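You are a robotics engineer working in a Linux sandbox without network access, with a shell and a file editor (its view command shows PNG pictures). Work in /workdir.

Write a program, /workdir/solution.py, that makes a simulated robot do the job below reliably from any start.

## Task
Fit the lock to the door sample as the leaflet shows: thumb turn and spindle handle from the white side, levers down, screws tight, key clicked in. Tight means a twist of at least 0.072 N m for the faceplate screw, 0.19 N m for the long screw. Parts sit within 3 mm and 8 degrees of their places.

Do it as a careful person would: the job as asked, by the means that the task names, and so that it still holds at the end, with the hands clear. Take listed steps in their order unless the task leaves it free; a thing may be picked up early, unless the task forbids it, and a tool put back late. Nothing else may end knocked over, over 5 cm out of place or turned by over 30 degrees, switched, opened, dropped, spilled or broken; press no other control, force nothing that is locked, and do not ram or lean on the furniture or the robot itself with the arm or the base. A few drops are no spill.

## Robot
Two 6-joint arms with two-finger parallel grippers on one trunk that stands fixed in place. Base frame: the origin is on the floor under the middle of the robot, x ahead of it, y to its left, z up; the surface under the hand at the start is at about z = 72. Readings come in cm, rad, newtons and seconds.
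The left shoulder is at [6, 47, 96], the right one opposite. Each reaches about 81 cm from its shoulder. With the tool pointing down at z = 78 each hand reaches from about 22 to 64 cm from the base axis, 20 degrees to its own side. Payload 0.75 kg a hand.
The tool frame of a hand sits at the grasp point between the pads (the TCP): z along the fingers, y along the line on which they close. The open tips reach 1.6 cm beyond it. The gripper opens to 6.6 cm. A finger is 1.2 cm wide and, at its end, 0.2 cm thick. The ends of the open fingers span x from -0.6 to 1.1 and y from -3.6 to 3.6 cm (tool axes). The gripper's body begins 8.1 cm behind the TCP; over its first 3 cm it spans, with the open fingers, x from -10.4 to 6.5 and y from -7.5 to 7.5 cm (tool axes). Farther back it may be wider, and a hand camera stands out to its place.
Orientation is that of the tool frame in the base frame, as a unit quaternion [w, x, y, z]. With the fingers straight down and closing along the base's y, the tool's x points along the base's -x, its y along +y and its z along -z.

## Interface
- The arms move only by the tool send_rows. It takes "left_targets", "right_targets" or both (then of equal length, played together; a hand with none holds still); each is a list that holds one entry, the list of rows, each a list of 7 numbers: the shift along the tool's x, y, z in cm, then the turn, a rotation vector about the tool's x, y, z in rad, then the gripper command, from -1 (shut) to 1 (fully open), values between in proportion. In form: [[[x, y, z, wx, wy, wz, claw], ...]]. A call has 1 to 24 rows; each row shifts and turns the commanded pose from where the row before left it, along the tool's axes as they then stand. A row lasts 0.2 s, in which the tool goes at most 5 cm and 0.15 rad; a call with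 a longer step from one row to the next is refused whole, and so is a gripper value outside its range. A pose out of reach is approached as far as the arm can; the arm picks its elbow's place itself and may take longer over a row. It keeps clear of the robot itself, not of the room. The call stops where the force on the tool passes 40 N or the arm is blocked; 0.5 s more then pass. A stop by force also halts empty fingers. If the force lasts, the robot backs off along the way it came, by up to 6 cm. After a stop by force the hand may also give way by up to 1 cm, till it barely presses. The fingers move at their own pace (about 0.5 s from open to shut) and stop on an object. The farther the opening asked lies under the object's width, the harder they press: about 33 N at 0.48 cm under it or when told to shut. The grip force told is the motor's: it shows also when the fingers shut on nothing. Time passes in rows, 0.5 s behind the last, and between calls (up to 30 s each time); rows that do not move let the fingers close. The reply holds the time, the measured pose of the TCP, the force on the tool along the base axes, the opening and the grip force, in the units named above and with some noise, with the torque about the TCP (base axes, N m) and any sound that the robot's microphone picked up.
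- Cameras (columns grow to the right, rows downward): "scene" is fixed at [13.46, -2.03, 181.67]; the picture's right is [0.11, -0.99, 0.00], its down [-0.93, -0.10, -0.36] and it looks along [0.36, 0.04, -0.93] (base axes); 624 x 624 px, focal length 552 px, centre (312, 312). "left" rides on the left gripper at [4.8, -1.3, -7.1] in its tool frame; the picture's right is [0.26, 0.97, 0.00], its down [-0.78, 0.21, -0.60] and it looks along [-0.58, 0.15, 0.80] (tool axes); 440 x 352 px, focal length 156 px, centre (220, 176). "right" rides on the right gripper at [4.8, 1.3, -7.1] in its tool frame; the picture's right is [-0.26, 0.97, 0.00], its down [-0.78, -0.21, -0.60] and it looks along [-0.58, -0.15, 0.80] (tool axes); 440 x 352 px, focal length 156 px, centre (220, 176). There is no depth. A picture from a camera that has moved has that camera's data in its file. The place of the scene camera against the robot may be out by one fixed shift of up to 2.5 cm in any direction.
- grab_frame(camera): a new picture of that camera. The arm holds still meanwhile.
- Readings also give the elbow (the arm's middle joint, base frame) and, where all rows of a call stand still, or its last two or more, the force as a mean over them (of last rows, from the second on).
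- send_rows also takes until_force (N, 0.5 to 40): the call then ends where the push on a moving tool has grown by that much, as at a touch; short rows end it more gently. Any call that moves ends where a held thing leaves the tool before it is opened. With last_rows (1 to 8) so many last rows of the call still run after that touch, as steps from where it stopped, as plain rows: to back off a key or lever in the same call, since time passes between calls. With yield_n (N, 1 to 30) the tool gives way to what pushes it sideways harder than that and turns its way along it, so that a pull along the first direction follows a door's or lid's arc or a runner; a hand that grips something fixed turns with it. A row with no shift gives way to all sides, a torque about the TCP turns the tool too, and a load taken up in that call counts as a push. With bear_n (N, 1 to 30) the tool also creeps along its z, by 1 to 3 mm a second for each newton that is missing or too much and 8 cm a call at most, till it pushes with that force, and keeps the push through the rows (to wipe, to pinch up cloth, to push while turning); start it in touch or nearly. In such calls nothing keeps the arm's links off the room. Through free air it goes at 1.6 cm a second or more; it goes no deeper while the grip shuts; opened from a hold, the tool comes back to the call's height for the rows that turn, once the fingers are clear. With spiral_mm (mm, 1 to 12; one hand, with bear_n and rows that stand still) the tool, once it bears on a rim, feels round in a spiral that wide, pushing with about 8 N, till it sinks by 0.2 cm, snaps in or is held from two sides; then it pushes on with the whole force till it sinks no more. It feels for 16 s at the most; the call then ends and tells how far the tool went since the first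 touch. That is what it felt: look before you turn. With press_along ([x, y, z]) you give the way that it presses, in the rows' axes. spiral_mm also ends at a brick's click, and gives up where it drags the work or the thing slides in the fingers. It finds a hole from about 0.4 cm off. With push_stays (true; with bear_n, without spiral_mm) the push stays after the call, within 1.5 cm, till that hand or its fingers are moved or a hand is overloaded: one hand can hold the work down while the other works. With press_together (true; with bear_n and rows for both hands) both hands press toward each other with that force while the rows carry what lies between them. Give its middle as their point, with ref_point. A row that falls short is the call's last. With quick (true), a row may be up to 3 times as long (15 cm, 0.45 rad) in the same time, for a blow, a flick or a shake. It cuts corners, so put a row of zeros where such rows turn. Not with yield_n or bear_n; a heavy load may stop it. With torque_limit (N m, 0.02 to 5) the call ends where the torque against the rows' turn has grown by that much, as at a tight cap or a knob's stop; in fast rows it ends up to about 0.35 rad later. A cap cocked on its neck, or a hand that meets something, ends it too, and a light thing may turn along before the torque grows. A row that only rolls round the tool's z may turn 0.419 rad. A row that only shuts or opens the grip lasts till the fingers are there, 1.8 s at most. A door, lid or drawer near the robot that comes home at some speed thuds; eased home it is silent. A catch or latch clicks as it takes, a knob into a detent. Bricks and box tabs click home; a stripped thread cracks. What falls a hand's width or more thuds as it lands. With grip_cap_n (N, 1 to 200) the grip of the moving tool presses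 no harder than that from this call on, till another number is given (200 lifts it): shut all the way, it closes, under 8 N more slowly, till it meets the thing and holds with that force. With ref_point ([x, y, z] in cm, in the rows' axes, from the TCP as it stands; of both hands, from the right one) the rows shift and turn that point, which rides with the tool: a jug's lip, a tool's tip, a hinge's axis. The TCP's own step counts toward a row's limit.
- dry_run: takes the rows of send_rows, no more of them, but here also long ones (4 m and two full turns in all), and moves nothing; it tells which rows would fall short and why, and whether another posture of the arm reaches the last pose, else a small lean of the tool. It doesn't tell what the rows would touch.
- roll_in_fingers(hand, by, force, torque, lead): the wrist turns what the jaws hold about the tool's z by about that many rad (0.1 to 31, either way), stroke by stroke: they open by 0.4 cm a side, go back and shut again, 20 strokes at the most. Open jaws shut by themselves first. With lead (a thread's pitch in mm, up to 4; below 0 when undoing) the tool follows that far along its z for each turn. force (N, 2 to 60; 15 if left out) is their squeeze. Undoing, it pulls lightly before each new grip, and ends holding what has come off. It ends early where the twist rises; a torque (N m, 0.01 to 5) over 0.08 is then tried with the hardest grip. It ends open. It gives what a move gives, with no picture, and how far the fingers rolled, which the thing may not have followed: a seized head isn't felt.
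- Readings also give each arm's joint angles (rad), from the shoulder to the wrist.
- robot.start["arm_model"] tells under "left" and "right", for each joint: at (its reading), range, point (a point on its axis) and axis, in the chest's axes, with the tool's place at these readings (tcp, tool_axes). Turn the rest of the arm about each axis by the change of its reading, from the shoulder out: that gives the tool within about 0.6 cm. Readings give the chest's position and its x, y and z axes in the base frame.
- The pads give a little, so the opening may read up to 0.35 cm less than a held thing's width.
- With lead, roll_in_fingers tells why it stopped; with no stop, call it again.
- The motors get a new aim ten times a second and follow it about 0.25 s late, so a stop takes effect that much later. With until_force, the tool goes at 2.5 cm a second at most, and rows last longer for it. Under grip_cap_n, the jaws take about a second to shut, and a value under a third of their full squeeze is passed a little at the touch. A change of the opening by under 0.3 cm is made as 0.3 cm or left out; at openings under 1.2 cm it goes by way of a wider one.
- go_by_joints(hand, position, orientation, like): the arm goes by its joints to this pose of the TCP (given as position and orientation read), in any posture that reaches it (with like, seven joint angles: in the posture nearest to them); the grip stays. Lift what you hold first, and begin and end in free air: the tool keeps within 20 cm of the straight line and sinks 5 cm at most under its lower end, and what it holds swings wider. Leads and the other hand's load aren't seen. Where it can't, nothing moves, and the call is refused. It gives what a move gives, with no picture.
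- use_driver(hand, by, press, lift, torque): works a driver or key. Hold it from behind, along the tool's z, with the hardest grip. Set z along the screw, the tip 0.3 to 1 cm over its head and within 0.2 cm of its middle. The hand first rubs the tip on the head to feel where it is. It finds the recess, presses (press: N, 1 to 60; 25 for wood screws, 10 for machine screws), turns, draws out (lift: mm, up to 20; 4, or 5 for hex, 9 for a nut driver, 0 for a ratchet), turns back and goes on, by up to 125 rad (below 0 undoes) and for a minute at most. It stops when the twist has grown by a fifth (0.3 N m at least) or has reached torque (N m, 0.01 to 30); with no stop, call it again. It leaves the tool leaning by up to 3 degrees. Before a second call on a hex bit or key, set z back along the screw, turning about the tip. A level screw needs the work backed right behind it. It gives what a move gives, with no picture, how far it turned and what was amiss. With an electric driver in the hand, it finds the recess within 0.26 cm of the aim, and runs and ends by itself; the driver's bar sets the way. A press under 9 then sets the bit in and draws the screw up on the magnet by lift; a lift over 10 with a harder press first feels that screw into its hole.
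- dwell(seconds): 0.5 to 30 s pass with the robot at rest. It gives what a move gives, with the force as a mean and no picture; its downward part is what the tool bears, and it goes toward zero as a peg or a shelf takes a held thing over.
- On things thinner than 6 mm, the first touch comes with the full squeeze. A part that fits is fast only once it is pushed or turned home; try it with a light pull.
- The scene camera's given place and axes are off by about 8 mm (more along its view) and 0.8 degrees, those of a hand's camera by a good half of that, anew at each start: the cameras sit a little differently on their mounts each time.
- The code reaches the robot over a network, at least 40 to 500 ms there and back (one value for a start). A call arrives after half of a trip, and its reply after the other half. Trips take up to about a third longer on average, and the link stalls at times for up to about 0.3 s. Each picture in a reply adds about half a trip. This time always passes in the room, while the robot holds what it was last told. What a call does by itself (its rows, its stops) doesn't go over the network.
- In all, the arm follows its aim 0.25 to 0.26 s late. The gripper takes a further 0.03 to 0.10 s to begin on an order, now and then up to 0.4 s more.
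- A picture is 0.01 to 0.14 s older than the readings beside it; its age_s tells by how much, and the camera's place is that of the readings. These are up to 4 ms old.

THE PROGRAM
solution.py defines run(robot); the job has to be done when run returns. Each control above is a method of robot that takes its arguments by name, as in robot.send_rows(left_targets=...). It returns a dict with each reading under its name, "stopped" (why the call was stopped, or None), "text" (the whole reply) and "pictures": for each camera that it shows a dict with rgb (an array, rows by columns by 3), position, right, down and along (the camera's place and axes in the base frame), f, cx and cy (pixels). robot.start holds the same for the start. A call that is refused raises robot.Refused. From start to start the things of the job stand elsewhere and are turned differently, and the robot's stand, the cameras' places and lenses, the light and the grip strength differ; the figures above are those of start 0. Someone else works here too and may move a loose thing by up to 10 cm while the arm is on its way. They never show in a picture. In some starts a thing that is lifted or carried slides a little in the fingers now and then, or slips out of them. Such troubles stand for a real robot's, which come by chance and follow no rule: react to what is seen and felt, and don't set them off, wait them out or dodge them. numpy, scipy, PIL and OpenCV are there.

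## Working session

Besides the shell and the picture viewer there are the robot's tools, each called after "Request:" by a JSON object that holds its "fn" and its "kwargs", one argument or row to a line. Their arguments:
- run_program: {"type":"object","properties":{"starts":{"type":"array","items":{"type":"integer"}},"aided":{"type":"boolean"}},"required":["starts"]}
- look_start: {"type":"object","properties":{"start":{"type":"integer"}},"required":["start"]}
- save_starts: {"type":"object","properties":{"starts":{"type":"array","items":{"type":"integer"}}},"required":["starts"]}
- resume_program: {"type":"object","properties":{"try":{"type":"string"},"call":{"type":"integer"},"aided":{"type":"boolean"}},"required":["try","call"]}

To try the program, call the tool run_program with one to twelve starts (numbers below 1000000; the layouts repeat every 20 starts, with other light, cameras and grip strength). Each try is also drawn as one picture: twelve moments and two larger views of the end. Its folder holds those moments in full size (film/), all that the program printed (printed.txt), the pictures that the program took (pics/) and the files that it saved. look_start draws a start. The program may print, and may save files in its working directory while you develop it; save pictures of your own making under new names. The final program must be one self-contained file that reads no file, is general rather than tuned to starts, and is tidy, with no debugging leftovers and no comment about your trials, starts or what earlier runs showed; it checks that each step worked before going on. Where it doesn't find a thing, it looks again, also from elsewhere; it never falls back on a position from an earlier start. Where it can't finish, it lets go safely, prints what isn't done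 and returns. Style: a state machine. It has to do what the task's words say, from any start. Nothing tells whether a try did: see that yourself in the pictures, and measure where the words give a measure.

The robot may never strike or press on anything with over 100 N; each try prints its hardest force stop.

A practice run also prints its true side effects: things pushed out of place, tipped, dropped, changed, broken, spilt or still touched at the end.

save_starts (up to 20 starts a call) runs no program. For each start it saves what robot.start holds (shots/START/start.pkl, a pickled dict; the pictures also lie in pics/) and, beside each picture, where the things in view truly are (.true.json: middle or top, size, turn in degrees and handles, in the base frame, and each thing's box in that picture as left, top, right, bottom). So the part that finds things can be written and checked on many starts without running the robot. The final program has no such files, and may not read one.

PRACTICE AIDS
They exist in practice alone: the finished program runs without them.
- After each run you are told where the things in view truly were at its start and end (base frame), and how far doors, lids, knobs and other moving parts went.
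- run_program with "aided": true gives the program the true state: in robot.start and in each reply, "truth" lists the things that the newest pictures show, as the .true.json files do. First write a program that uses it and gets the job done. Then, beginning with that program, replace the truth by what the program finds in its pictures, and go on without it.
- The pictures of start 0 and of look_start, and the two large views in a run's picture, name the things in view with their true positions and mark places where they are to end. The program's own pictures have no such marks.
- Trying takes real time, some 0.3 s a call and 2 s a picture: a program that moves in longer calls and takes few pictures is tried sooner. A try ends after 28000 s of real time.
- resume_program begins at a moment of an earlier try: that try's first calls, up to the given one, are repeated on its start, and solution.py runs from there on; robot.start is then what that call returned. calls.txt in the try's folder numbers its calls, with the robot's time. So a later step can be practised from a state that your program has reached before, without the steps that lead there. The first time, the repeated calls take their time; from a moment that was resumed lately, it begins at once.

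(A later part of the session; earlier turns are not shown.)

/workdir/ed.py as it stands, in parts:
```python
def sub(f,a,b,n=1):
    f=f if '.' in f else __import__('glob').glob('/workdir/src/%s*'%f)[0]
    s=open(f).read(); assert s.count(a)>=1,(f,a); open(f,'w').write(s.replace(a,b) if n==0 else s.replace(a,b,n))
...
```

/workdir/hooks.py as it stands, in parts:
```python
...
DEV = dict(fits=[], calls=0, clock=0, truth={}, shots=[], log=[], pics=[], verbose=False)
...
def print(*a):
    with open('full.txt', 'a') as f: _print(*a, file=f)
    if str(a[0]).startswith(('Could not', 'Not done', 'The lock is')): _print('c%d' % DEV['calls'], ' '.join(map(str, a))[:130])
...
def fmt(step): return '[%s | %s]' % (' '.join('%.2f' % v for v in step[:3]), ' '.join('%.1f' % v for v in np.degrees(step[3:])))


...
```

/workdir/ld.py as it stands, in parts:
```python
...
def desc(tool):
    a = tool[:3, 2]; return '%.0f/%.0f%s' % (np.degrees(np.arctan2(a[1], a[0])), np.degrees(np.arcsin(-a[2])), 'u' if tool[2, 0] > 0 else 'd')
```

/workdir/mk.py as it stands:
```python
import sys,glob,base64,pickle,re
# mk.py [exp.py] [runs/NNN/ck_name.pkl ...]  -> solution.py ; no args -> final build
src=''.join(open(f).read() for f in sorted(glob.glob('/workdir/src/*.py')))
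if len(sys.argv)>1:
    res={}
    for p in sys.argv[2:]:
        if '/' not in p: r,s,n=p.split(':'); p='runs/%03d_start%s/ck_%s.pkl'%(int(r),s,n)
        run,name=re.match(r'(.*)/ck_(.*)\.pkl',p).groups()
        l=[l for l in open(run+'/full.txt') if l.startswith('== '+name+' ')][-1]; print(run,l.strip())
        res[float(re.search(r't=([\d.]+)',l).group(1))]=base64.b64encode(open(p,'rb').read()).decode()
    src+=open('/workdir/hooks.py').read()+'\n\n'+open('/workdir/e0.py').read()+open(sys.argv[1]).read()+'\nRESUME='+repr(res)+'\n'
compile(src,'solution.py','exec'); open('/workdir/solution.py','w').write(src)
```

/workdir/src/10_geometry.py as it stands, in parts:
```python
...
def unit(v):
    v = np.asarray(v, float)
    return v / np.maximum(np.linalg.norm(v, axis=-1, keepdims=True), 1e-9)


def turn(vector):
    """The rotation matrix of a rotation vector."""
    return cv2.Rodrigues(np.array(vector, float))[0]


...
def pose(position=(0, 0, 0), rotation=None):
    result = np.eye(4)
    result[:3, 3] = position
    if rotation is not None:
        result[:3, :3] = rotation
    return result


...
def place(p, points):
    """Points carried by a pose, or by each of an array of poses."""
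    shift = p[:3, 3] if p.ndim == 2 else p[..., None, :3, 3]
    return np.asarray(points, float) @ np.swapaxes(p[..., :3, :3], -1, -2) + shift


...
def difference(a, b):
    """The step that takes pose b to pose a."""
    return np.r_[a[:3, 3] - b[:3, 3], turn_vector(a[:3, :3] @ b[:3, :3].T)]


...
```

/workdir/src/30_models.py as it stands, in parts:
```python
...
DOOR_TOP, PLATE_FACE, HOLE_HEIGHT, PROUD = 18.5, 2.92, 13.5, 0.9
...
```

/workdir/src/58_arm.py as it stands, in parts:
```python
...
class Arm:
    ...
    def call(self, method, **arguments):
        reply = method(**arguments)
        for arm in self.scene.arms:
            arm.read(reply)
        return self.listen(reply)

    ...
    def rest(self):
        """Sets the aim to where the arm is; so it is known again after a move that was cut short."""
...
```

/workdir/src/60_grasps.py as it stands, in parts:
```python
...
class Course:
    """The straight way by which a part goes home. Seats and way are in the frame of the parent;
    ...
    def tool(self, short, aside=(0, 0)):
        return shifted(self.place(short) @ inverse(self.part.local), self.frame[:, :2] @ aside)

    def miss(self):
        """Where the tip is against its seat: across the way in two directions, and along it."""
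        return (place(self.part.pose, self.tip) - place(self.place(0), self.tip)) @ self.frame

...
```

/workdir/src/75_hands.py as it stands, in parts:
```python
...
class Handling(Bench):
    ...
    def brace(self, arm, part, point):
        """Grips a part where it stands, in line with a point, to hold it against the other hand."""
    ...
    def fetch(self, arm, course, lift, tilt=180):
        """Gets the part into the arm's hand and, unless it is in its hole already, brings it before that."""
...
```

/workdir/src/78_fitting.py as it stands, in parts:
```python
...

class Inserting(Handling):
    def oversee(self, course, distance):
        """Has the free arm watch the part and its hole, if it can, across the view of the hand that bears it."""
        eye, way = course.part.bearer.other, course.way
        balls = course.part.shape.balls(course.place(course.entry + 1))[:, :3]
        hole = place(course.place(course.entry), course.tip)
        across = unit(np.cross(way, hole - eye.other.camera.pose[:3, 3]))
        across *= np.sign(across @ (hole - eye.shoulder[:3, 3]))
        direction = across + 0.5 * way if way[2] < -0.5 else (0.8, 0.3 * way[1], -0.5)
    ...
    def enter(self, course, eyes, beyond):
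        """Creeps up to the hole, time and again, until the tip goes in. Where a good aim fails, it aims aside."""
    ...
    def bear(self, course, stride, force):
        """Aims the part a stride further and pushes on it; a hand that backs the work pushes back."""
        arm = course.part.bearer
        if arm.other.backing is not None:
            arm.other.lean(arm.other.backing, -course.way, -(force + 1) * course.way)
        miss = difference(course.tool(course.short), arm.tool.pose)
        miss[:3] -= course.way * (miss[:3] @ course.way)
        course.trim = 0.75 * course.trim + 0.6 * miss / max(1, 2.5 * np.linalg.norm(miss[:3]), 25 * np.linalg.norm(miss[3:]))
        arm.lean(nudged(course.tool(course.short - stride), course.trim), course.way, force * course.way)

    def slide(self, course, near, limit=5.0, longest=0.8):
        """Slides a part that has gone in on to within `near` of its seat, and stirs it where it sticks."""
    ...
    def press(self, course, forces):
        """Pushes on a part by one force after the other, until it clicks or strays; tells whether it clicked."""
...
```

```bash
cd /workdir && cat hooks.py e0.py e1.py e3.py lg.sh; cat src/50_scene*
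```

```text
# ---------------- development hooks ----------------
import pickle, io, os, time, traceback, base64
np.set_printoptions(precision=2, suppress=True, linewidth=170)
DEV = dict(fits=[], calls=0, clock=0, truth={}, shots=[], log=[], pics=[], verbose=False)


_print = print
def print(*a):
    with open('full.txt', 'a') as f: _print(*a, file=f)
    if str(a[0]).startswith(('Could not', 'Not done', 'The lock is')): _print('c%d' % DEV['calls'], ' '.join(map(str, a))[:130])
def brief(*a): print(*a); _print(*a)


class Counted:
    def __init__(s, robot): s._r = robot; s.start = robot.start; s.Refused = robot.Refused
    def __getattr__(s, n):
        f = getattr(s._r, n)
        def g(**k):
            r = f(**k); DEV['calls'] += 1; DEV['clock'] = r.get('clock', DEV.get('clock'))
            for t in r.get('truth') or []: DEV['truth'][t['name']] = t
            if r.get('truth'): DEV['last'] = r['truth']
            if n != 'grab_frame':
                extra = [l for l in r['text'].split('\n') if not l.startswith(('left_', 'right_', 'clock', 'chest', 'truth', 'stops so far', 'left joints allow', 'right joints allow'))]
                if extra: print('  [%d] %s' % (DEV['calls'], ' | '.join(extra)[:400]))
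            return r
        return g


class Pk(pickle.Pickler):
    def persistent_id(s, o):
        if isinstance(o, Counted): return 'robot'
        if isinstance(o, type) and globals().get(o.__name__) is o and o.__module__ == __name__: return o.__name__
    def reducer_override(s, o):
        if type(o).__module__ == __name__ and not isinstance(o, type) and hasattr(o, '__dict__') and not callable(o):
            return object.__new__, (type(o),), o.__dict__
        return NotImplemented


def unpickle(data, robot=None):
    u = pickle.Unpickler(io.BytesIO(data)); u.persistent_load = lambda n: robot if n == 'robot' else globals()[n]
    return u.load()


def checkpoint(job, name):
    keep, job.pictures = job.pictures, []
    with open('ck_%s.pkl' % name, 'wb') as f: Pk(f).dump(dict(job=job, calls=DEV['calls'], truth=DEV['truth'], random=RANDOM.bit_generator.state))
    job.pictures = keep
    print('== %s  call %d  t=%s  cpu %.0f' % (name, DEV['calls'], DEV.get('clock'), time.process_time()))


def fmt(step): return '[%s | %s]' % (' '.join('%.2f' % v for v in step[:3]), ' '.join('%.1f' % v for v in np.degrees(step[3:])))


def draw(picture, shape, where, solids, label):
    S = Sighting(picture, shape, where, solids); H, W = picture.free.shape; px = S.pixels
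    box = (0, 0, W, H) if len(px) < 3 else (max(0, int(px[:, 0].min()) - 20), max(0, int(px[:, 1].min()) - 20), min(W, int(px[:, 0].max()) + 20), min(H, int(px[:, 1].max()) + 20))
    s = min(440 / (box[2] - box[0]), 330 / (box[3] - box[1]))
    im = cv2.resize(picture.rgb.astype(np.uint8)[box[1]:box[3], box[0]:box[2]], None, fx=s, fy=s, interpolation=cv2.INTER_CUBIC)
    if len(px) >= 3:
        o, c = S.measure(2)
        for (u, v), oo, cc in zip(px, o, c):
            cv2.circle(im, (int(((u - box[0] + .5) * s - .5) * 8), int(((v - box[1] + .5) * s - .5) * 8)), 6, (0, 255, 0) if abs(oo) < .8 and cc > .4 else (255, 0, 255), -1, cv2.LINE_AA, 3)
    cv2.putText(im, label, (3, 14), 0, .45, (0, 0, 0), 3); cv2.putText(im, label, (3, 14), 0, .45, (255, 255, 0), 1)
    return im


_fit, _sight = Scene.fit, Scene.sight
def _kept_fit(self, views, thing, *a):
    r = _fit(self, views, thing, *a); DEV['fits'].append(r); return r
def _logged_sight(self, views, thing):
    DEV['fits'] = []; guess = thing.pose; solids = [self.solids(without=[thing]) + arm.other.solids() for arm in views]; tools = [arm.tool.pose for arm in views]
    seen = _sight(self, views, thing); F = DEV['fits']
    wide = len(F) > 1 and F[1][0].support > F[0][0].support + .07; fit, _, spread = F[int(wide)]
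    step = fit.steps(guess); n = len(DEV['shots']); chi = np.sqrt(step @ np.linalg.solve(spread, step))
    if DEV.get('fitlog', False) or wide or not seen or chi > 5:
        print('  fit%d c%d %s %s %.2f/%.0f %s chi %.1f%s%s' % (n, DEV['calls'], ''.join(arm.name[0] for arm in views), thing.name, fit.support, fit.extent, fmt(step[:6]), chi, ' SHIFT(%.2f)' % F[0][0].support if wide else '', '' if seen else ' UNSEEN'))
    os.makedirs('fits', exist_ok=True)
    for i, (arm, picture) in enumerate(views.items()):
        cv2.imwrite('fits/%03d.jpg' % (n + i), draw(picture, thing.shape, fit.poses[i], solids[i], '%d %s %s %.2f' % (n + i, arm.name[0], thing.name, fit.support))[:, :, ::-1], [1, 90]); DEV['shots'].append(n + i)
        DEV['pics'].append(dict(n=n + i, group=n, f=picture.f, rgb=cv2.imencode('.png', picture.rgb.astype(np.uint8))[1] if DEV.get('keep', True) else None, free=np.packbits(picture.free), camera=picture.camera.copy(), name=thing.name, guess=guess, spread=spread, pose=fit.poses[i], support=fit.support, solids=solids[i], arm=arm.name, tool=tools[i]))
    return seen
Scene.fit, Scene.sight = _kept_fit, _logged_sight


def snap(arm, name):
    cv2.imwrite('%s.png' % name, arm.look().rgb.astype(np.uint8)[:, :, ::-1])


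def true_pose(name):
    T = DEV['truth']; t = T[name]; c = np.array(t['centre'], float); R = turn(Z * (t['yaw'] + 90) * DEG)
    if name == 'lock cylinder':
        R = turn(Z * (T['cylinder rest']['yaw'] + 90) * DEG); return pose(c + R @ [.5, -1.45, 0], R)
    if name == 'door key': return pose(c + R @ [0, .15, 0], R)
    if name == 'spindle handle': return pose(c, turn(Z * t['yaw'] * DEG) @ turn(-Y * np.pi / 2)) @ pose((0, 1, 4.95))
    if name == 'socket handle': return pose(c, turn(Z * (t['yaw'] + 180) * DEG) @ turn(Y * np.pi / 2)) @ pose((0, -2.8, 4.95))
    c[2] = {'mortise lock': 80.3, 'electric cross screwdriver': 72.6, 'screw stand': 76.5}.get(name, 72)
    return pose(c, R)


_run, _steps, _Job = run, steps, Job
def steps(job):
    def wrap(state, f):
        def g():
            if state.name == DEV.get('stop'): raise SystemExit
            if getattr(job, 'at', None) != state.name: job.at = state.name; checkpoint(job, state.name)
            f()
        return g
    S = list(_steps(job).items()); first = [s.name for s, _ in S].index(DEV.get('first', 'FIND_DOOR'))
    return {s: wrap(s, f) for s, f in S[first:]}


def run(robot):
    global Job
    robot = Counted(robot)
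    for t in robot.start.get('truth') or []: DEV['truth'][t['name']] = t
    try:
        if RESUME:
            saved = unpickle(base64.b64decode(RESUME[min(RESUME, key=lambda t: abs(t - robot.start['clock']))]), robot); job = saved['job']; DEV['calls'] = saved['calls']; DEV['truth'] = saved['truth']; reshape(job); DEV['first'] = job.at
            RANDOM.bit_generator.state = saved['random']
        else:
            job = Job(robot)
        def once(robot):
            global Job
            Job = _Job; return job
        DEV['job'] = job; develop(job); Job = once; _run(robot); checkpoint(job, 'END')
    except SystemExit: pass
    except Exception:
        Job = _Job
        if 'job' in locals(): checkpoint(job, 'fail')
        print(traceback.format_exc()); brief('CRASH', ' > '.join(f.name for f in traceback.extract_tb(__import__('sys').exc_info()[2]) if len(f.name) > 3)[-200:], traceback.format_exc().split('\n')[-2])
    finally:
        pickle.dump(DEV['pics'], open('fits.pkl', 'wb')); pickle.dump(DEV['log'], open('log.pkl', 'wb'))
        print('cpu %.0f rss %d' % (time.process_time(), __import__('resource').getrusage(0).ru_maxrss // 1000))


_follow = Arm.follow
def _logged_follow(self, targets, *a, **k):
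    before = self.joints; r = _follow(self, targets, *a, **k)
    if DEV['verbose']:
        f = lambda v: ' '.join('%5.1f' % x for x in v * 1e3)
        print('   c%d want %s | got %s | lag %s' % (DEV['calls'], f(self.target - before), f(self.joints - before), f(self.aim - self.joints)))
    return r
Arm.follow = _logged_follow

_haul = Arm.haul
def _h(self, goal, *a, **k):
    if self.load is None or self.load.name != 'door sample': return _haul(self, goal, *a, **k)
    L = []; DEV['each'] = lambda arm: L.append('%s~%.0f/F%.0f' % (np.round(difference(goal, arm.tool.pose)[:3], 1).tolist(), np.linalg.norm(arm.command[:3, 3] - arm.measured[:3, 3]), np.linalg.norm(arm.force)))
    try: return _haul(self, goal, *a, **k)
    finally: DEV['each'] = None; print(' hauling', ' '.join(L).replace(', ', ','))
Arm.haul = _h
DEV['last'] = []
def T(*words):
    return [(t['centre'], t.get('yaw'), t.get('tilt')) for t in DEV['last'] if any(w in t['name'] for w in words)]

def zoom(arm, point, name, r=40):
    p = arm.look(); u, v = p.project(np.asarray(point))[0].astype(int); u, v = np.clip(u, r, 440 - r), np.clip(v, r, 352 - r)
    im = cv2.resize(p.rgb[v - r:v + r, u - r:u + r].astype(np.uint8), (400, 400), interpolation=cv2.INTER_CUBIC)
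    cv2.imwrite('%s.png' % name, im[:, :, ::-1])

def reshape(job):
    class R: start = {**job.robot.start, 'pictures': {a.name: a.lens for a in job.scene.arms}}
    keep = dict(DEV); sight, Scene.sight = Scene.sight, lambda *a: None; new = Job(R); Scene.sight = sight
    for a, b in zip(job.scene.frames, new.scene.frames):
        if isinstance(a, Thing):
            for k in ('shape', 'grasps', 'weight', 'centre', 'stances'):
                if hasattr(b, k): setattr(a, k, getattr(b, k))
    for k, v in new.__dict__.items(): job.__dict__.setdefault(k, v)
    job.door.shape = door_shape(job.lock.parent is job.door)

def logged(cls, name, after):
    f = getattr(cls, name)
    def g(self, *a, **k):
        r = f(self, *a, **k); t = after(self, r, *a, **k)
        if t: print(t)
        return r
    setattr(cls, name, g)

def desc(tool):
    a = tool[:3, 2]; return '%.0f/%.0f%s' % (np.degrees(np.arctan2(a[1], a[0])), np.degrees(np.arcsin(-a[2])), 'u' if tool[2, 0] > 0 else 'd')

logged(Arm, 'haul', lambda s, r, *a, **k: ' haul left %.2f' % r)
logged(Handling, 'take', lambda s, r, arm, part, grasp, q: ' took %s %s w%.2f %s q%s' % (arm.name[0], part.name, arm.opening, desc(arm.tool.pose), arm.joints.round(1)))
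_follow2 = Arm.follow
def _f2(self, targets, pace=4.0, **k):
    before = DEV['course'].miss() if pace < .1 else None; r = _follow2(self, targets, pace, **k)
    if pace < .1: c = DEV['course']; print(' enter', before + [0, 0, c.entry], c.miss() + [0, 0, c.entry], desc(self.tool.pose))
    return r
Arm.follow = _f2
logged(Course, '__init__', lambda s, r, *a, **k: DEV.update(course=s))
logged(Job, 'stir', lambda s, r, c, *a: ' stirred %s -> %s' % (a[0], c.miss()))
logged(Bench, 'see', lambda s, r, arms, *t: t[-1] is s.lock and s.lock.parent is s.door and len(t) == 2 and ' lock at %s' % fmt(difference(s.lock.local, pose(DOOR_TOP * Z))))
def quiet(arm, *words):
    arm.look(); return T(*words)
_lean2 = Arm.lean
def _l2(self, goal, way, force=np.zeros(3)):
    r = _lean2(self, goal, way, force)
    if DEV.get('each'): DEV['each'](self)
    if DEV.get('course') and self.load is DEV['course'].part:
        m = DEV['course'].miss(); DEV.setdefault('trail', []).append('%.2f@%.0f(%.0f,%.0f)' % (-m[2], np.linalg.norm(force), 10 * m[0], 10 * m[1]))
    return r
Arm.lean = _l2
def trailed(name):
    f = getattr(Job, name)
    def g(self, course, *a, **k):
        DEV['trail'] = []
        try: return f(self, course, *a, **k)
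        finally: print(' ' + name, ' '.join(DEV['trail']))
    setattr(Job, name, g)
trailed('slide'); trailed('press'); trailed('draw_bit')
def _tr(self, *a):
    Exception.__init__(self, *a); print(' TROUBLE c%d' % DEV['calls'], *a, '<', ' '.join(f.name for f in traceback.extract_stack()[-2::-1] if len(f.name) > 3 and f.name[0] not in '_<')[:70])
Trouble.__init__ = _tr
logged(Job, 'oversee', lambda s, r, *a: not r and ' BLIND')
logged(Job, 'note', lambda s, r, t, w, *a: ' noted %s %s %.0f' % (t.name, w[:3, 3].round(1), np.degrees(heading(w))))
logged(Job, 'shift_door', lambda s, r, v: ' shifted %s -> %s' % (v[:2], s.door.pose[:2, 3]))
logged(Job, 'squeeze', lambda s, r, c: ' squeezed %s' % c.miss())
logged(Job, 'regain', lambda s, r, a: ' regain %s' % r)
logged(Job, 'fit_level', lambda s, r, a, c, *x, **k: ' final %s' % c.miss())
logged(Job, 'send_home', lambda s, r, c, *a: ' seat %s %s' % (c.miss(), [t[0] for t in T(c.part.name.split()[0], 'door s')]))
def develop(job): pass
def six(c):
    d = difference(c.part.pose, c.place(0)); return fmt(np.r_[c.miss(), d[3:]])
def develop(job):
    s = job; arm = s.right
    c = Course(s.socket, s.spindle, [pose(-2 * PLATE_FACE * Y, turn(np.pi * Z))], Y, (0, 0, 0), 1.76)
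    s.fetch(arm, c, 6)
    eyes = s.oversee(c, 12); s.enter(c, eyes, .55); s.brace(s.left, s.spindle, s.socket.pose[:3, 3])
    print(' left', desc(s.left.tool.pose), s.left.joints)
    DEV['each'] = lambda a: a is arm and print('   R', six(c), 'L', fmt(difference(s.left.tool.pose, s.left.backing)), 'lag', (1e3 * (arm.target - arm.joints)).round(), arm.force.round(), s.left.force.round())
    if s.slide(c, .45, 6): s.press(c, (2, 4, 6, 8, 9.5, 11, 12.5, 14, 15.5, 17))
    s.bear(c, 0, 6); s.bear(c, 0, 0)
    raise SystemExit
# lg.sh RUN [starts...] : condensed logs
r=$1; shift
for s in "$@"; do echo "--- $s"; grep -v '^  File\|^    \|^Traceback\|^\[\|^<run_path\|^$\|^cpu\|^== fail\|^== drawn\|^== surveyed\|^FAIL' runs/${r}_start$s/full.txt | cut -c1-${W:-230} | grep -v "${X:-zzz}"; done


# ----------------------------------------------------------------------------
# The scene: a tree of frames whose errors one Kalman filter keeps track of.
# ----------------------------------------------------------------------------

def both(rotation):
    return np.kron(np.eye(2), rotation)


class Frame:
    """A pose relative to a parent frame; its error is a step in the parent's axes."""

    def __init__(self, scene, parent, local, covariance):
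        self.scene, self.parent, self.local = scene, parent, local
        self.slot = scene.enrol(self, covariance)

    @property
    def pose(self):
        return self.local if self.parent is None else self.parent.pose @ self.local

    def inherited(self, parent):
        """The parent's axes, and how the errors of the scene move this frame by way of that parent."""
        if parent is None:
            return np.eye(3), np.zeros((6, len(self.scene.covariance)))
        above = parent.pose
        return above[:3, :3], carry(self.pose[:3, 3] - above[:3, 3]) @ parent.effect()

    def own_effect(self):
        return np.eye(6)

    def effect(self, against=None):
        """How the errors of the scene move this frame, in base axes; or move it against another."""
        rotation, result = self.inherited(self.parent)
        result[:, self.slot] += both(rotation) @ self.own_effect()
        return result if against is None else result - self.inherited(against)[1]

    def spread(self, against=None):
        effect = self.effect(against)
        return effect @ self.scene.covariance @ effect.T

    def correct(self, step):
        self.local = nudged(self.local, step)

    def loosen(self, covariance):
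        """Adds doubt, given in the frame's own axes."""
        turned = both(self.local[:3, :3])
        self.scene.covariance[self.slot, self.slot] += turned @ covariance @ turned.T

    def reset(self, parent, local, covariance):
        """Forgets all that was known of the frame."""
        self.parent, self.local = parent, local
        self.scene.covariance[self.slot] = self.scene.covariance[:, self.slot] = 0
        self.loosen(covariance)

    def hand_to(self, parent):
        """From now on the frame moves with another parent."""
        rotation, inherited = self.inherited(parent)
        change = np.eye(len(self.scene.covariance))
        change[self.slot] = both(rotation.T) @ (self.effect() - inherited)
        self.scene.covariance = change @ self.scene.covariance @ change.T
        self.local, self.parent = self.pose if parent is None else inverse(parent.pose) @ self.pose, parent


class Thing(Frame):
    """A frame with a shape. Its play is how it may shift unnoticed, as a covariance in its own axes."""

    def __init__(self, scene, name, shape):
        super().__init__(scene, None, np.eye(4), doubt(0, 0))
        self.name, self.shape, self.known, self.play = name, shape, False, None

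    @property
    def borne(self):
        return [frame for frame in self.scene.frames if frame.parent is self]

    def outline(self, count=24):
        points = self.shape.balls(self.pose)[:, :3]
        return points[::max(1, len(points) // count)]

    def solids(self):
        return self.shape.solids_at(self.pose) if self.known else []


class Scene:
    def __init__(self):
        self.frames, self.arms, self.covariance = [], [], np.zeros((0, 0))
        self.clicks = 0             # how many have been heard
        self.floor = BENCH + 23     # the arms stay above it; it is lowered once all things are found

    def enrol(self, frame, covariance):
        slot = slice(len(self.covariance), len(self.covariance) + 6)
        self.covariance = np.pad(self.covariance, (0, 6))
        self.covariance[slot, slot] = covariance
        self.frames.append(frame)
        return slot

    def solids(self, without=()):
        return [solid for frame in self.frames if isinstance(frame, Thing) and frame not in without
                for solid in frame.solids()]

    def update(self, effect, prior, step, posterior):
        """Takes in that the errors' effect, which had the prior, is now this step with the posterior."""
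        gain = self.covariance @ effect.T @ np.linalg.inv(prior)
        self.covariance -= gain @ (prior - posterior) @ gain.T
        self.covariance = (self.covariance + self.covariance.T) / 2
        for frame in self.frames:
            frame.correct(gain[frame.slot] @ step)

    def tie(self, frame, against, where, covariance):
        """Takes in that a frame lies at a pose, as seen from another, within a covariance in base axes."""
        effect = frame.effect(against)
        spread = effect @ self.covariance @ effect.T
        self.update(effect, spread + covariance, difference(where, frame.pose), np.zeros((6, 6)))

    def fit(self, views, thing, extra=np.zeros((6, 6))):
        """Fits a thing to the arms' pictures near to where it is believed to be; returns also the prior."""
        effect = np.vstack([thing.effect(arm.camera) for arm in views])
        spread = (effect @ self.covariance @ effect.T + np.kron(np.eye(len(views)), doubt(0.015, 0.08))
                  + np.tile(extra, (len(views), len(views))))
        for arm, picture in views.items():
            picture.camera = arm.camera.pose
        solids = [self.solids(without=[thing]) + arm.other.solids() for arm in views]
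        return Fitting(list(views.values()), solids, thing.shape, thing.pose, spread).best(), effect, spread

    def sight(self, views, thing):
        """Learns from a picture of one arm or both where a thing is, also if it has shifted;
        tells whether they showed it."""
        fit, effect, spread = self.fit(views, thing)
        if thing.play is not None and fit.support < 0.78:
            turned = both(thing.pose[:3, :3])
            shift, _, wider = self.fit(views, thing, turned @ thing.play @ turned.T)
            step = shift.steps(thing.pose)
            rarity = min(0.07 + 0.02 * step @ np.linalg.solve(wider, step), 0.2 if fit.support > thing.shape.LEAST else 0.1)
            if shift.support > max(fit.support + rarity, thing.shape.LEAST):
                thing.loosen(thing.play)
                fit, spread = shift, wider
        seen = fit.support >= thing.shape.LEAST and fit.extent >= 8
        if seen:
            self.update(effect, spread, fit.steps(thing.pose), fit.covariance)
        return seen
```

```bash
cd /workdir && cat ed.py && grep -h -B1 -A1 'squeezed' runs/08[1]_start*/full.txt runs/078_start*/full.txt | cut -c1-420 | head -60
```

```text
def sub(f,a,b,n=1):
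    f=f if '.' in f else __import__('glob').glob('/workdir/src/%s*'%f)[0]
    s=open(f).read(); assert s.count(a)>=1,(f,a); open(f,'w').write(s.replace(a,b) if n==0 else s.replace(a,b,n))
def cut(f,a,b,new):
    f=f if '.' in f else __import__('glob').glob('/workdir/src/%s*'%f)[0]
    s=open(f).read(); i=s.index(a); j=len(s) if b is None else s.index(b,i+1); open(f,'w').write(s[:i]+new+s[j:])
  [636] heard: snap
 squeezed [-0.02  0.32 -0.09]
 final [ 0.02  0.05 -0.53]
--
  [780] heard: snap | stopped in row 8 (right hand): the force on the tool passed its limit at 40 N (the readings are from after the stop); the commanded pose is now the measured one
 squeezed [0.57 0.33 0.19]
 final [ 0.03  0.01 -0.18]
--
  [659] heard: snap | stopped in row 5 (left hand): the force on the tool passed its limit at 40 N (the readings are from after the stop); the commanded pose is now the measured one
 squeezed [ 1.3   0.41 -0.42]
  fit272 c669 rl door sample 0.69/778 [1.30 -0.23 0.01 | 0.0 -0.1 1.0] chi 6.7
--
  [777] stopped in row 7 (right hand): the force on the tool passed its limit at 40 N (the readings are from after the stop); the commanded pose is now the measured one
 squeezed [1.92 0.25 0.03]
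 TROUBLE c782 the socket handle does not go home < fit_level fit_socket
--
  [624] heard: snap
 squeezed [ 0.16  0.19 -0.24]
 final [ 0.04  0.01 -0.12]
--
  [741] heard: snap
 squeezed [0.11 0.25 0.17]
 TROUBLE c751 the socket handle has not stayed home < fit_level fit_socket
--
  [640] heard: snap | stopped in row 4 (left hand): the force on the tool passed its limit at 40 N (the readings are from after the stop); the commanded pose is now the measured one
 squeezed [0.2  0.42 0.17]
 final [ 0.02  0.01 -0.06]
```

```bash
cd /workdir && python3 - <<'E'
from ed import *
sub('78','-(force + 1) * course.way','-min(force + 1, SIDE_PUSH + 0.5) * course.way')
sub('78','class Inserting(Handling):','SIDE_PUSH = 9.5     # for a harder one the aim would lead the soft waist so far that the arm counts as blocked\n\n\nclass Inserting(Handling):')
E
cat > e3.py <<'E'
def six(c):
    d = difference(c.part.pose, c.place(0)); return fmt(np.r_[c.miss(), d[3:]])
def develop(job):
    s = job; arm = s.right
    c = Course(s.socket, s.spindle, [pose(-2 * PLATE_FACE * Y, turn(np.pi * Z))], Y, (0, 0, 0), 1.76)
    s.fetch(arm, c, 6)
    eyes = s.oversee(c, 12); s.enter(c, eyes, .55); s.brace(s.left, s.spindle, s.socket.pose[:3, 3])
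    print(' left', desc(s.left.tool.pose), s.left.joints)
    rep = lambda: print('   c%d R' % DEV['calls'], six(c), 'L', fmt(difference(s.left.tool.pose, s.left.backing)), arm.force.round(), s.left.force.round())
    DEV['each'] = lambda a: a is arm and rep()
    if s.slide(c, .45, 6): snapped = s.press(c, (2, 4, 6, 8) if DEV['calls'] < 0 else (2, 4, 6))
    print('line', unit(s.left.measured[:3, 3] - arm.measured[:3, 3]), unit(s.left.tool.pose[:3, 3] - arm.tool.pose[:3, 3]), c.way)
    still = [[[0, 0, 0, 0, 0, 0, -1]] * 5]
    for force in (4, 6, 8, 10, 12, 14):
        reply = arm.call(s.robot.send_rows, left_targets=still, right_targets=still, bear_n=force, press_together=True)
        print(force, reply['clock']); rep()
        if reply['stopped']: break
    for a in s.scene.arms: a.rest()
    rep()
    raise SystemExit
E
python3 mk.py e3.py 81:116:SOCKET 81:102:SOCKET
```

```text
runs/081_start116 == SOCKET  call 679  t=1500.6  cpu 381
runs/081_start102 == SOCKET  call 639  t=1632.8  cpu 415
```

Request:
{"fn": "resume_program", "kwargs": {
  "try": "081_start116",
  "call": 679
}}

```text
start 116: the program ran to its end; ended at 1647 s after 86 calls; force stops 0; side effects: wj inner is still touched; wj outer is still touched; picture: runs/086_start116/film.png
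truly, at the start (base frame, cm): mortise lock middle [53.9, 23.6, 77.5], turned -98.0 degrees; lock cylinder middle [70.4, 36.3, 74.5], turned -141.0 degrees; spindle handle middle [52.6, 41.7, 72.9], turned 29.0 degrees; socket handle middle [50.1, -8.9, 72.9], turned 9.0 degrees; door key middle [60.5, -19.6, 74.4], turned -74.0 degrees; faceplate screw middle [44.1, -23.1, 76.8], turned -54.0 degrees; faceplate screw middle [46.5, -26.3, 76.8], turned -54.0 degrees; long screw middle [48.8, -29.5, 75.4], turned -54.0 degrees; screw stand middle [46.5, -26.3, 74.2], turned -54.0 degrees; lock holder middle [53.9, 23.6, 74.0], turned -98.0 degrees; door sample middle [62.0, 5.0, 81.2], turned -90.0 degrees; electric cross screwdriver middle [61.8, -34.7, 87.9], turned -59.0 degrees; key rest middle [60.6, -19.7, 73.0], turned -74.0 degrees; way bar (green end pushed in: it drives in; red: o middle [61.4, -34.9, 82.8], slid to 0.5 (shut -0.5, open 0.5)
truly, at the end (base frame, cm): mortise lock middle [52.3, 5.5, 87.7], turned -92.0 degrees; lock cylinder middle [48.5, 7.0, 85.4], turned -93.0 degrees; spindle handle middle [55.9, 7.1, 80.5], turned -91.0 degrees; socket handle middle [55.5, -0.6, 80.8], turned -91.0 degrees; door key middle [60.5, -19.6, 74.4], turned -74.0 degrees; faceplate screw middle [42.2, 5.7, 89.7], turned -135.0 degrees; long screw middle [47.1, 5.7, 88.0], turned 9.0 degrees; door sample middle [52.3, 5.4, 81.2], turned -92.0 degrees; lock holder middle [53.9, 23.6, 74.0], turned -98.0 degrees; key rest middle [60.6, -19.7, 73.0], turned -74.0 degrees; screw stand middle [46.5, -26.3, 74.2], turned -54.0 degrees; cylinder rest middle [71.1, 35.5, 73.0], turned -74.0 degrees; electric cross screwdriver middle [61.7, -34.7, 87.9], turned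 -41.0 degrees; way bar (green end pushed in: it drives in; red: o middle [61.4, -35.0, 82.8], slid to 0.5 (shut -0.5, open 0.5); tool block middle [61.9, -34.5, 75.5], turned -60.0 degrees; leaflet middle [87.4, 39.9, 85.3], turned -92.0 degrees
truly, parts that move: way bar (green end pushed in: it drives in; red: o slides from -5 (shut) to 5 (open) mm: 5 at the start, 5 to 5 on the way, 5 at the end
```

```bash
cd /workdir; W=260 bash lg.sh 086 116 | tail -42
```

```text
--- 116
 took r socket handle w1.79 8/75d q[ 0.8  0.9  1.3 -0.2  0.8  0.7]
 took l socket handle w1.62 -82/27u q[0.8 0.4 1.6 1.4 0.6 0.6]
 took r socket handle w1.66 114/10u q[0.5 0.6 1.4 1.4 1.4 0.7]
  fit18 c730 rl spindle handle 0.67/41 [-0.01 -0.13 0.00 | 0.3 0.1 -1.0] chi 0.7 SHIFT(0.58)
 enter [-0.02  0.12 -0.33] [-0.05  0.02  0.57] 88/38u
 left -93/32u [0.33 0.94 1.12 1.13 1.12 1.3 ]
   c749 R [-0.05 0.20 -0.75 | -0.1 -0.7 -0.2] L [0.03 -0.02 -0.02 | -0.2 0.1 0.1] [4. 2. 2.] [-12.   9.   4.]
   c751 R [0.01 0.12 -0.26 | -0.4 -0.2 0.5] L [0.03 -0.02 -0.04 | -0.3 0.3 -0.0] [-16. -11.   2.] [-7.  7.  3.]
 slide 0.75@1(-0,2) 0.26@0(0,1)
   c753 R [0.01 0.14 -0.15 | -0.0 0.0 -0.2] L [0.02 -0.02 -0.02 | -0.3 0.3 -0.0] [15.  4. -1.] [ 9.  4. -2.]
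   c755 R [-0.02 0.06 -0.16 | -0.1 0.2 -0.2] L [0.03 -0.03 -0.02 | -0.3 0.3 0.1] [ -9. -12.   1.] [ 6.  8. -4.]
   c757 R [-0.01 0.05 -0.15 | 0.1 0.1 0.0] L [0.04 -0.06 -0.02 | -0.3 0.2 0.1] [ 4. -8.  1.] [-8. 16.  2.]
 press 0.15@2(0,1) 0.16@4(-0,1) 0.15@6(-0,0)
line [ 0.06  1.   -0.04] [ 0.06  1.   -0.04] [ 0.05  1.   -0.05]
4 1637.3
   c758 R [-0.01 0.15 -0.18 | 0.6 0.2 -0.1] L [0.05 -0.07 -0.00 | -0.4 0.2 0.1] [10. -5.  1.] [-5. 14.  2.]
6 1638.9
   c759 R [-0.00 0.16 -0.17 | 0.5 0.3 -0.2] L [0.05 -0.07 -0.00 | -0.4 0.2 0.1] [ -1. -10.   1.] [-6. 15.  3.]
8 1640.5
   c760 R [0.01 0.16 -0.17 | 0.5 0.3 -0.2] L [0.05 -0.07 -0.00 | -0.4 0.2 0.1] [ -5. -13.   0.] [-5. 15.  2.]
10 1642.2
   c761 R [0.03 0.15 -0.16 | 0.3 0.3 -0.3] L [0.05 -0.07 -0.00 | -0.4 0.2 0.1] [-11. -17.   0.] [-8. 16.  3.]
12 1643.8
   c762 R [0.02 0.15 -0.15 | 0.1 0.2 -0.1] L [0.05 -0.09 -0.00 | -0.4 0.2 0.1] [-15. -19.   1.] [-11.  18.   3.]
14 1645.4
   c763 R [0.02 0.12 -0.09 | 0.1 0.3 0.1] L [0.05 -0.09 -0.02 | -0.4 0.2 0.1] [-17. -21.   2.] [-13.  19.   3.]
   c765 R [-0.01 0.07 -0.01 | 0.1 0.3 0.1] L [0.05 -0.04 -0.04 | -0.4 0.2 0.1] [ 0. -0.  0.] [-0.  2. -0.]
```

```bash
cd /workdir && python3 - <<'E'
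from ed import *
sub('e3.py',"(2, 4, 6, 8) if DEV['calls'] < 0 else (2, 4, 6)","(2, 4, 6, 8, 9.5)")
sub('e3.py',"(4, 6, 8, 10, 12, 14)","(10, 12, 14, 16, 18, 20, 22)")
sub('e3.py',"if reply['stopped']: break","if reply['stopped'] or 'snap' in reply['text']: break")
E
python3 mk.py e3.py 81:116:SOCKET 81:102:SOCKET
```

```text
runs/081_start116 == SOCKET  call 679  t=1500.6  cpu 381
runs/081_start102 == SOCKET  call 639  t=1632.8  cpu 415
```

Request:
{"fn": "resume_program", "kwargs": {
  "try": "081_start116",
  "call": 679
}}

```text
start 116: the program ran to its end; ended at 1650 s after 85 calls; force stops 0; side effects: wj inner is still touched; wj outer is still touched; picture: runs/087_start116/film.png
truly, at the start (base frame, cm): mortise lock middle [53.9, 23.6, 77.5], turned -98.0 degrees; lock cylinder middle [70.4, 36.3, 74.5], turned -141.0 degrees; spindle handle middle [52.6, 41.7, 72.9], turned 29.0 degrees; socket handle middle [50.1, -8.9, 72.9], turned 9.0 degrees; door key middle [60.5, -19.6, 74.4], turned -74.0 degrees; faceplate screw middle [44.1, -23.1, 76.8], turned -54.0 degrees; faceplate screw middle [46.5, -26.3, 76.8], turned -54.0 degrees; long screw middle [48.8, -29.5, 75.4], turned -54.0 degrees; screw stand middle [46.5, -26.3, 74.2], turned -54.0 degrees; lock holder middle [53.9, 23.6, 74.0], turned -98.0 degrees; door sample middle [62.0, 5.0, 81.2], turned -90.0 degrees; electric cross screwdriver middle [61.8, -34.7, 87.9], turned -59.0 degrees; key rest middle [60.6, -19.7, 73.0], turned -74.0 degrees; way bar (green end pushed in: it drives in; red: o middle [61.4, -34.9, 82.8], slid to 0.5 (shut -0.5, open 0.5)
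truly, at the end (base frame, cm): mortise lock middle [52.3, 5.5, 87.7], turned -92.0 degrees; lock cylinder middle [48.4, 7.0, 85.4], turned -93.0 degrees; spindle handle middle [55.9, 7.1, 80.5], turned -90.0 degrees; socket handle middle [55.6, -0.6, 80.8], turned -86.0 degrees; door key middle [60.5, -19.6, 74.4], turned -74.0 degrees; faceplate screw middle [42.2, 5.7, 89.7], turned -135.0 degrees; long screw middle [47.1, 5.7, 88.0], turned 9.0 degrees; door sample middle [52.3, 5.4, 81.2], turned -92.0 degrees; lock holder middle [53.9, 23.6, 74.0], turned -98.0 degrees; key rest middle [60.6, -19.7, 73.0], turned -74.0 degrees; screw stand middle [46.5, -26.3, 74.2], turned -54.0 degrees; cylinder rest middle [71.1, 35.5, 73.0], turned -74.0 degrees; electric cross screwdriver middle [61.7, -34.7, 87.9], turned -41.0 degrees; way bar (green end pushed in: it drives in; red: o middle [61.4, -35.0, 82.8], slid to 0.5 (shut -0.5, open 0.5); tool block middle [61.9, -34.5, 75.5], turned -60.0 degrees; leaflet middle [87.4, 39.9, 85.3], turned -92.0 degrees
truly, parts that move: way bar (green end pushed in: it drives in; red: o slides from -5 (shut) to 5 (open) mm: 5 at the start, 5 to 5 on the way, 5 at the end
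```

```bash
cd /workdir; W=260 bash lg.sh 087 116 | tail -42
```

```text
--- 116
 took r socket handle w1.79 9/75d q[ 0.8  0.9  1.3 -0.3  0.7  0.7]
 took l socket handle w1.62 -83/41u q[0.8 0.6 1.3 0.8 0.7 0.8]
 took r socket handle w1.68 104/12u q[0.5 0.7 1.2 1.4 1.3 1. ]
 enter [-0.08 -0.06 -0.41] [0.05 0.08 0.64] 87/38u
 left -93/32u [0.33 0.94 1.12 1.13 1.13 1.31]
   c744 R [-0.06 0.04 -0.69 | -0.2 0.4 -0.0] L [0.05 -0.03 0.01 | 0.1 -0.2 0.0] [-11.  -6.  -0.] [-4.  5.  4.]
   c746 R [-0.01 0.13 -0.27 | -0.2 0.2 -0.0] L [0.06 -0.02 0.00 | 0.1 -0.2 0.0] [-15. -10.   2.] [-12.   7.   3.]
 slide 0.69@1(-1,0) 0.27@0(-0,1)
   c748 R [-0.04 0.13 -0.24 | -0.1 0.2 -0.2] L [0.06 -0.03 0.01 | 0.0 -0.2 0.0] [13.  4. -0.] [-10.  11.   5.]
   c750 R [-0.03 0.12 -0.21 | -0.1 0.2 0.1] L [0.07 -0.03 0.01 | 0.0 -0.4 -0.0] [-16. -16.   1.] [-2. 12.  1.]
   c752 R [-0.03 0.16 -0.17 | 0.1 0.2 -0.0] L [0.08 -0.06 0.02 | -0.0 -0.2 -0.1] [13. -2.  0.] [-14.  17.   4.]
   c754 R [-0.00 0.09 -0.12 | 0.1 0.2 -0.1] L [0.05 -0.14 -0.02 | -0.5 -0.0 0.2] [ -6. -17.   1.] [ 4. 14.  2.]
   c756 R [-0.02 0.09 -0.06 | 0.2 0.3 0.0] L [0.06 -0.22 -0.02 | -0.5 0.1 0.2] [-10. -21.   1.] [-11.  20.   1.]
 press 0.24@2(-0,1) 0.21@4(-0,1) 0.17@6(-0,2) 0.12@8(-0,1) 0.06@10(-0,1)
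line [ 0.05  1.   -0.04] [ 0.06  1.   -0.04] [ 0.05  1.   -0.05]
10 1641.2
   c757 R [-0.04 0.09 -0.06 | 0.2 0.3 0.1] L [0.06 -0.22 -0.02 | -0.6 0.2 0.2] [ -4. -17.   1.] [-9. 19.  1.]
12 1642.8
   c758 R [0.00 0.11 -0.01 | 0.3 0.3 0.1] L [0.06 -0.22 -0.02 | -0.6 0.2 0.2] [-10. -21.   1.] [-8. 19.  1.]
14 1644.5
   c759 R [0.02 0.14 0.05 | 0.3 0.4 0.2] L [0.05 -0.23 -0.03 | -0.5 0.1 0.1] [-14. -24.   1.] [-10.  20.   1.]
  [760] heard: snap
16 1646.1
   c760 R [0.04 0.19 0.20 | 0.3 0.1 0.6] L [-0.03 -0.29 -0.06 | -0.4 0.3 0.1] [-15. -25.   1.] [-10.  21.   1.]
   c763 R [0.00 0.21 0.24 | -0.2 0.2 1.2] L [-0.09 -0.34 -0.07 | -0.0 0.3 -0.2] [-4. -2.  0.] [-0.  1. -2.]
```

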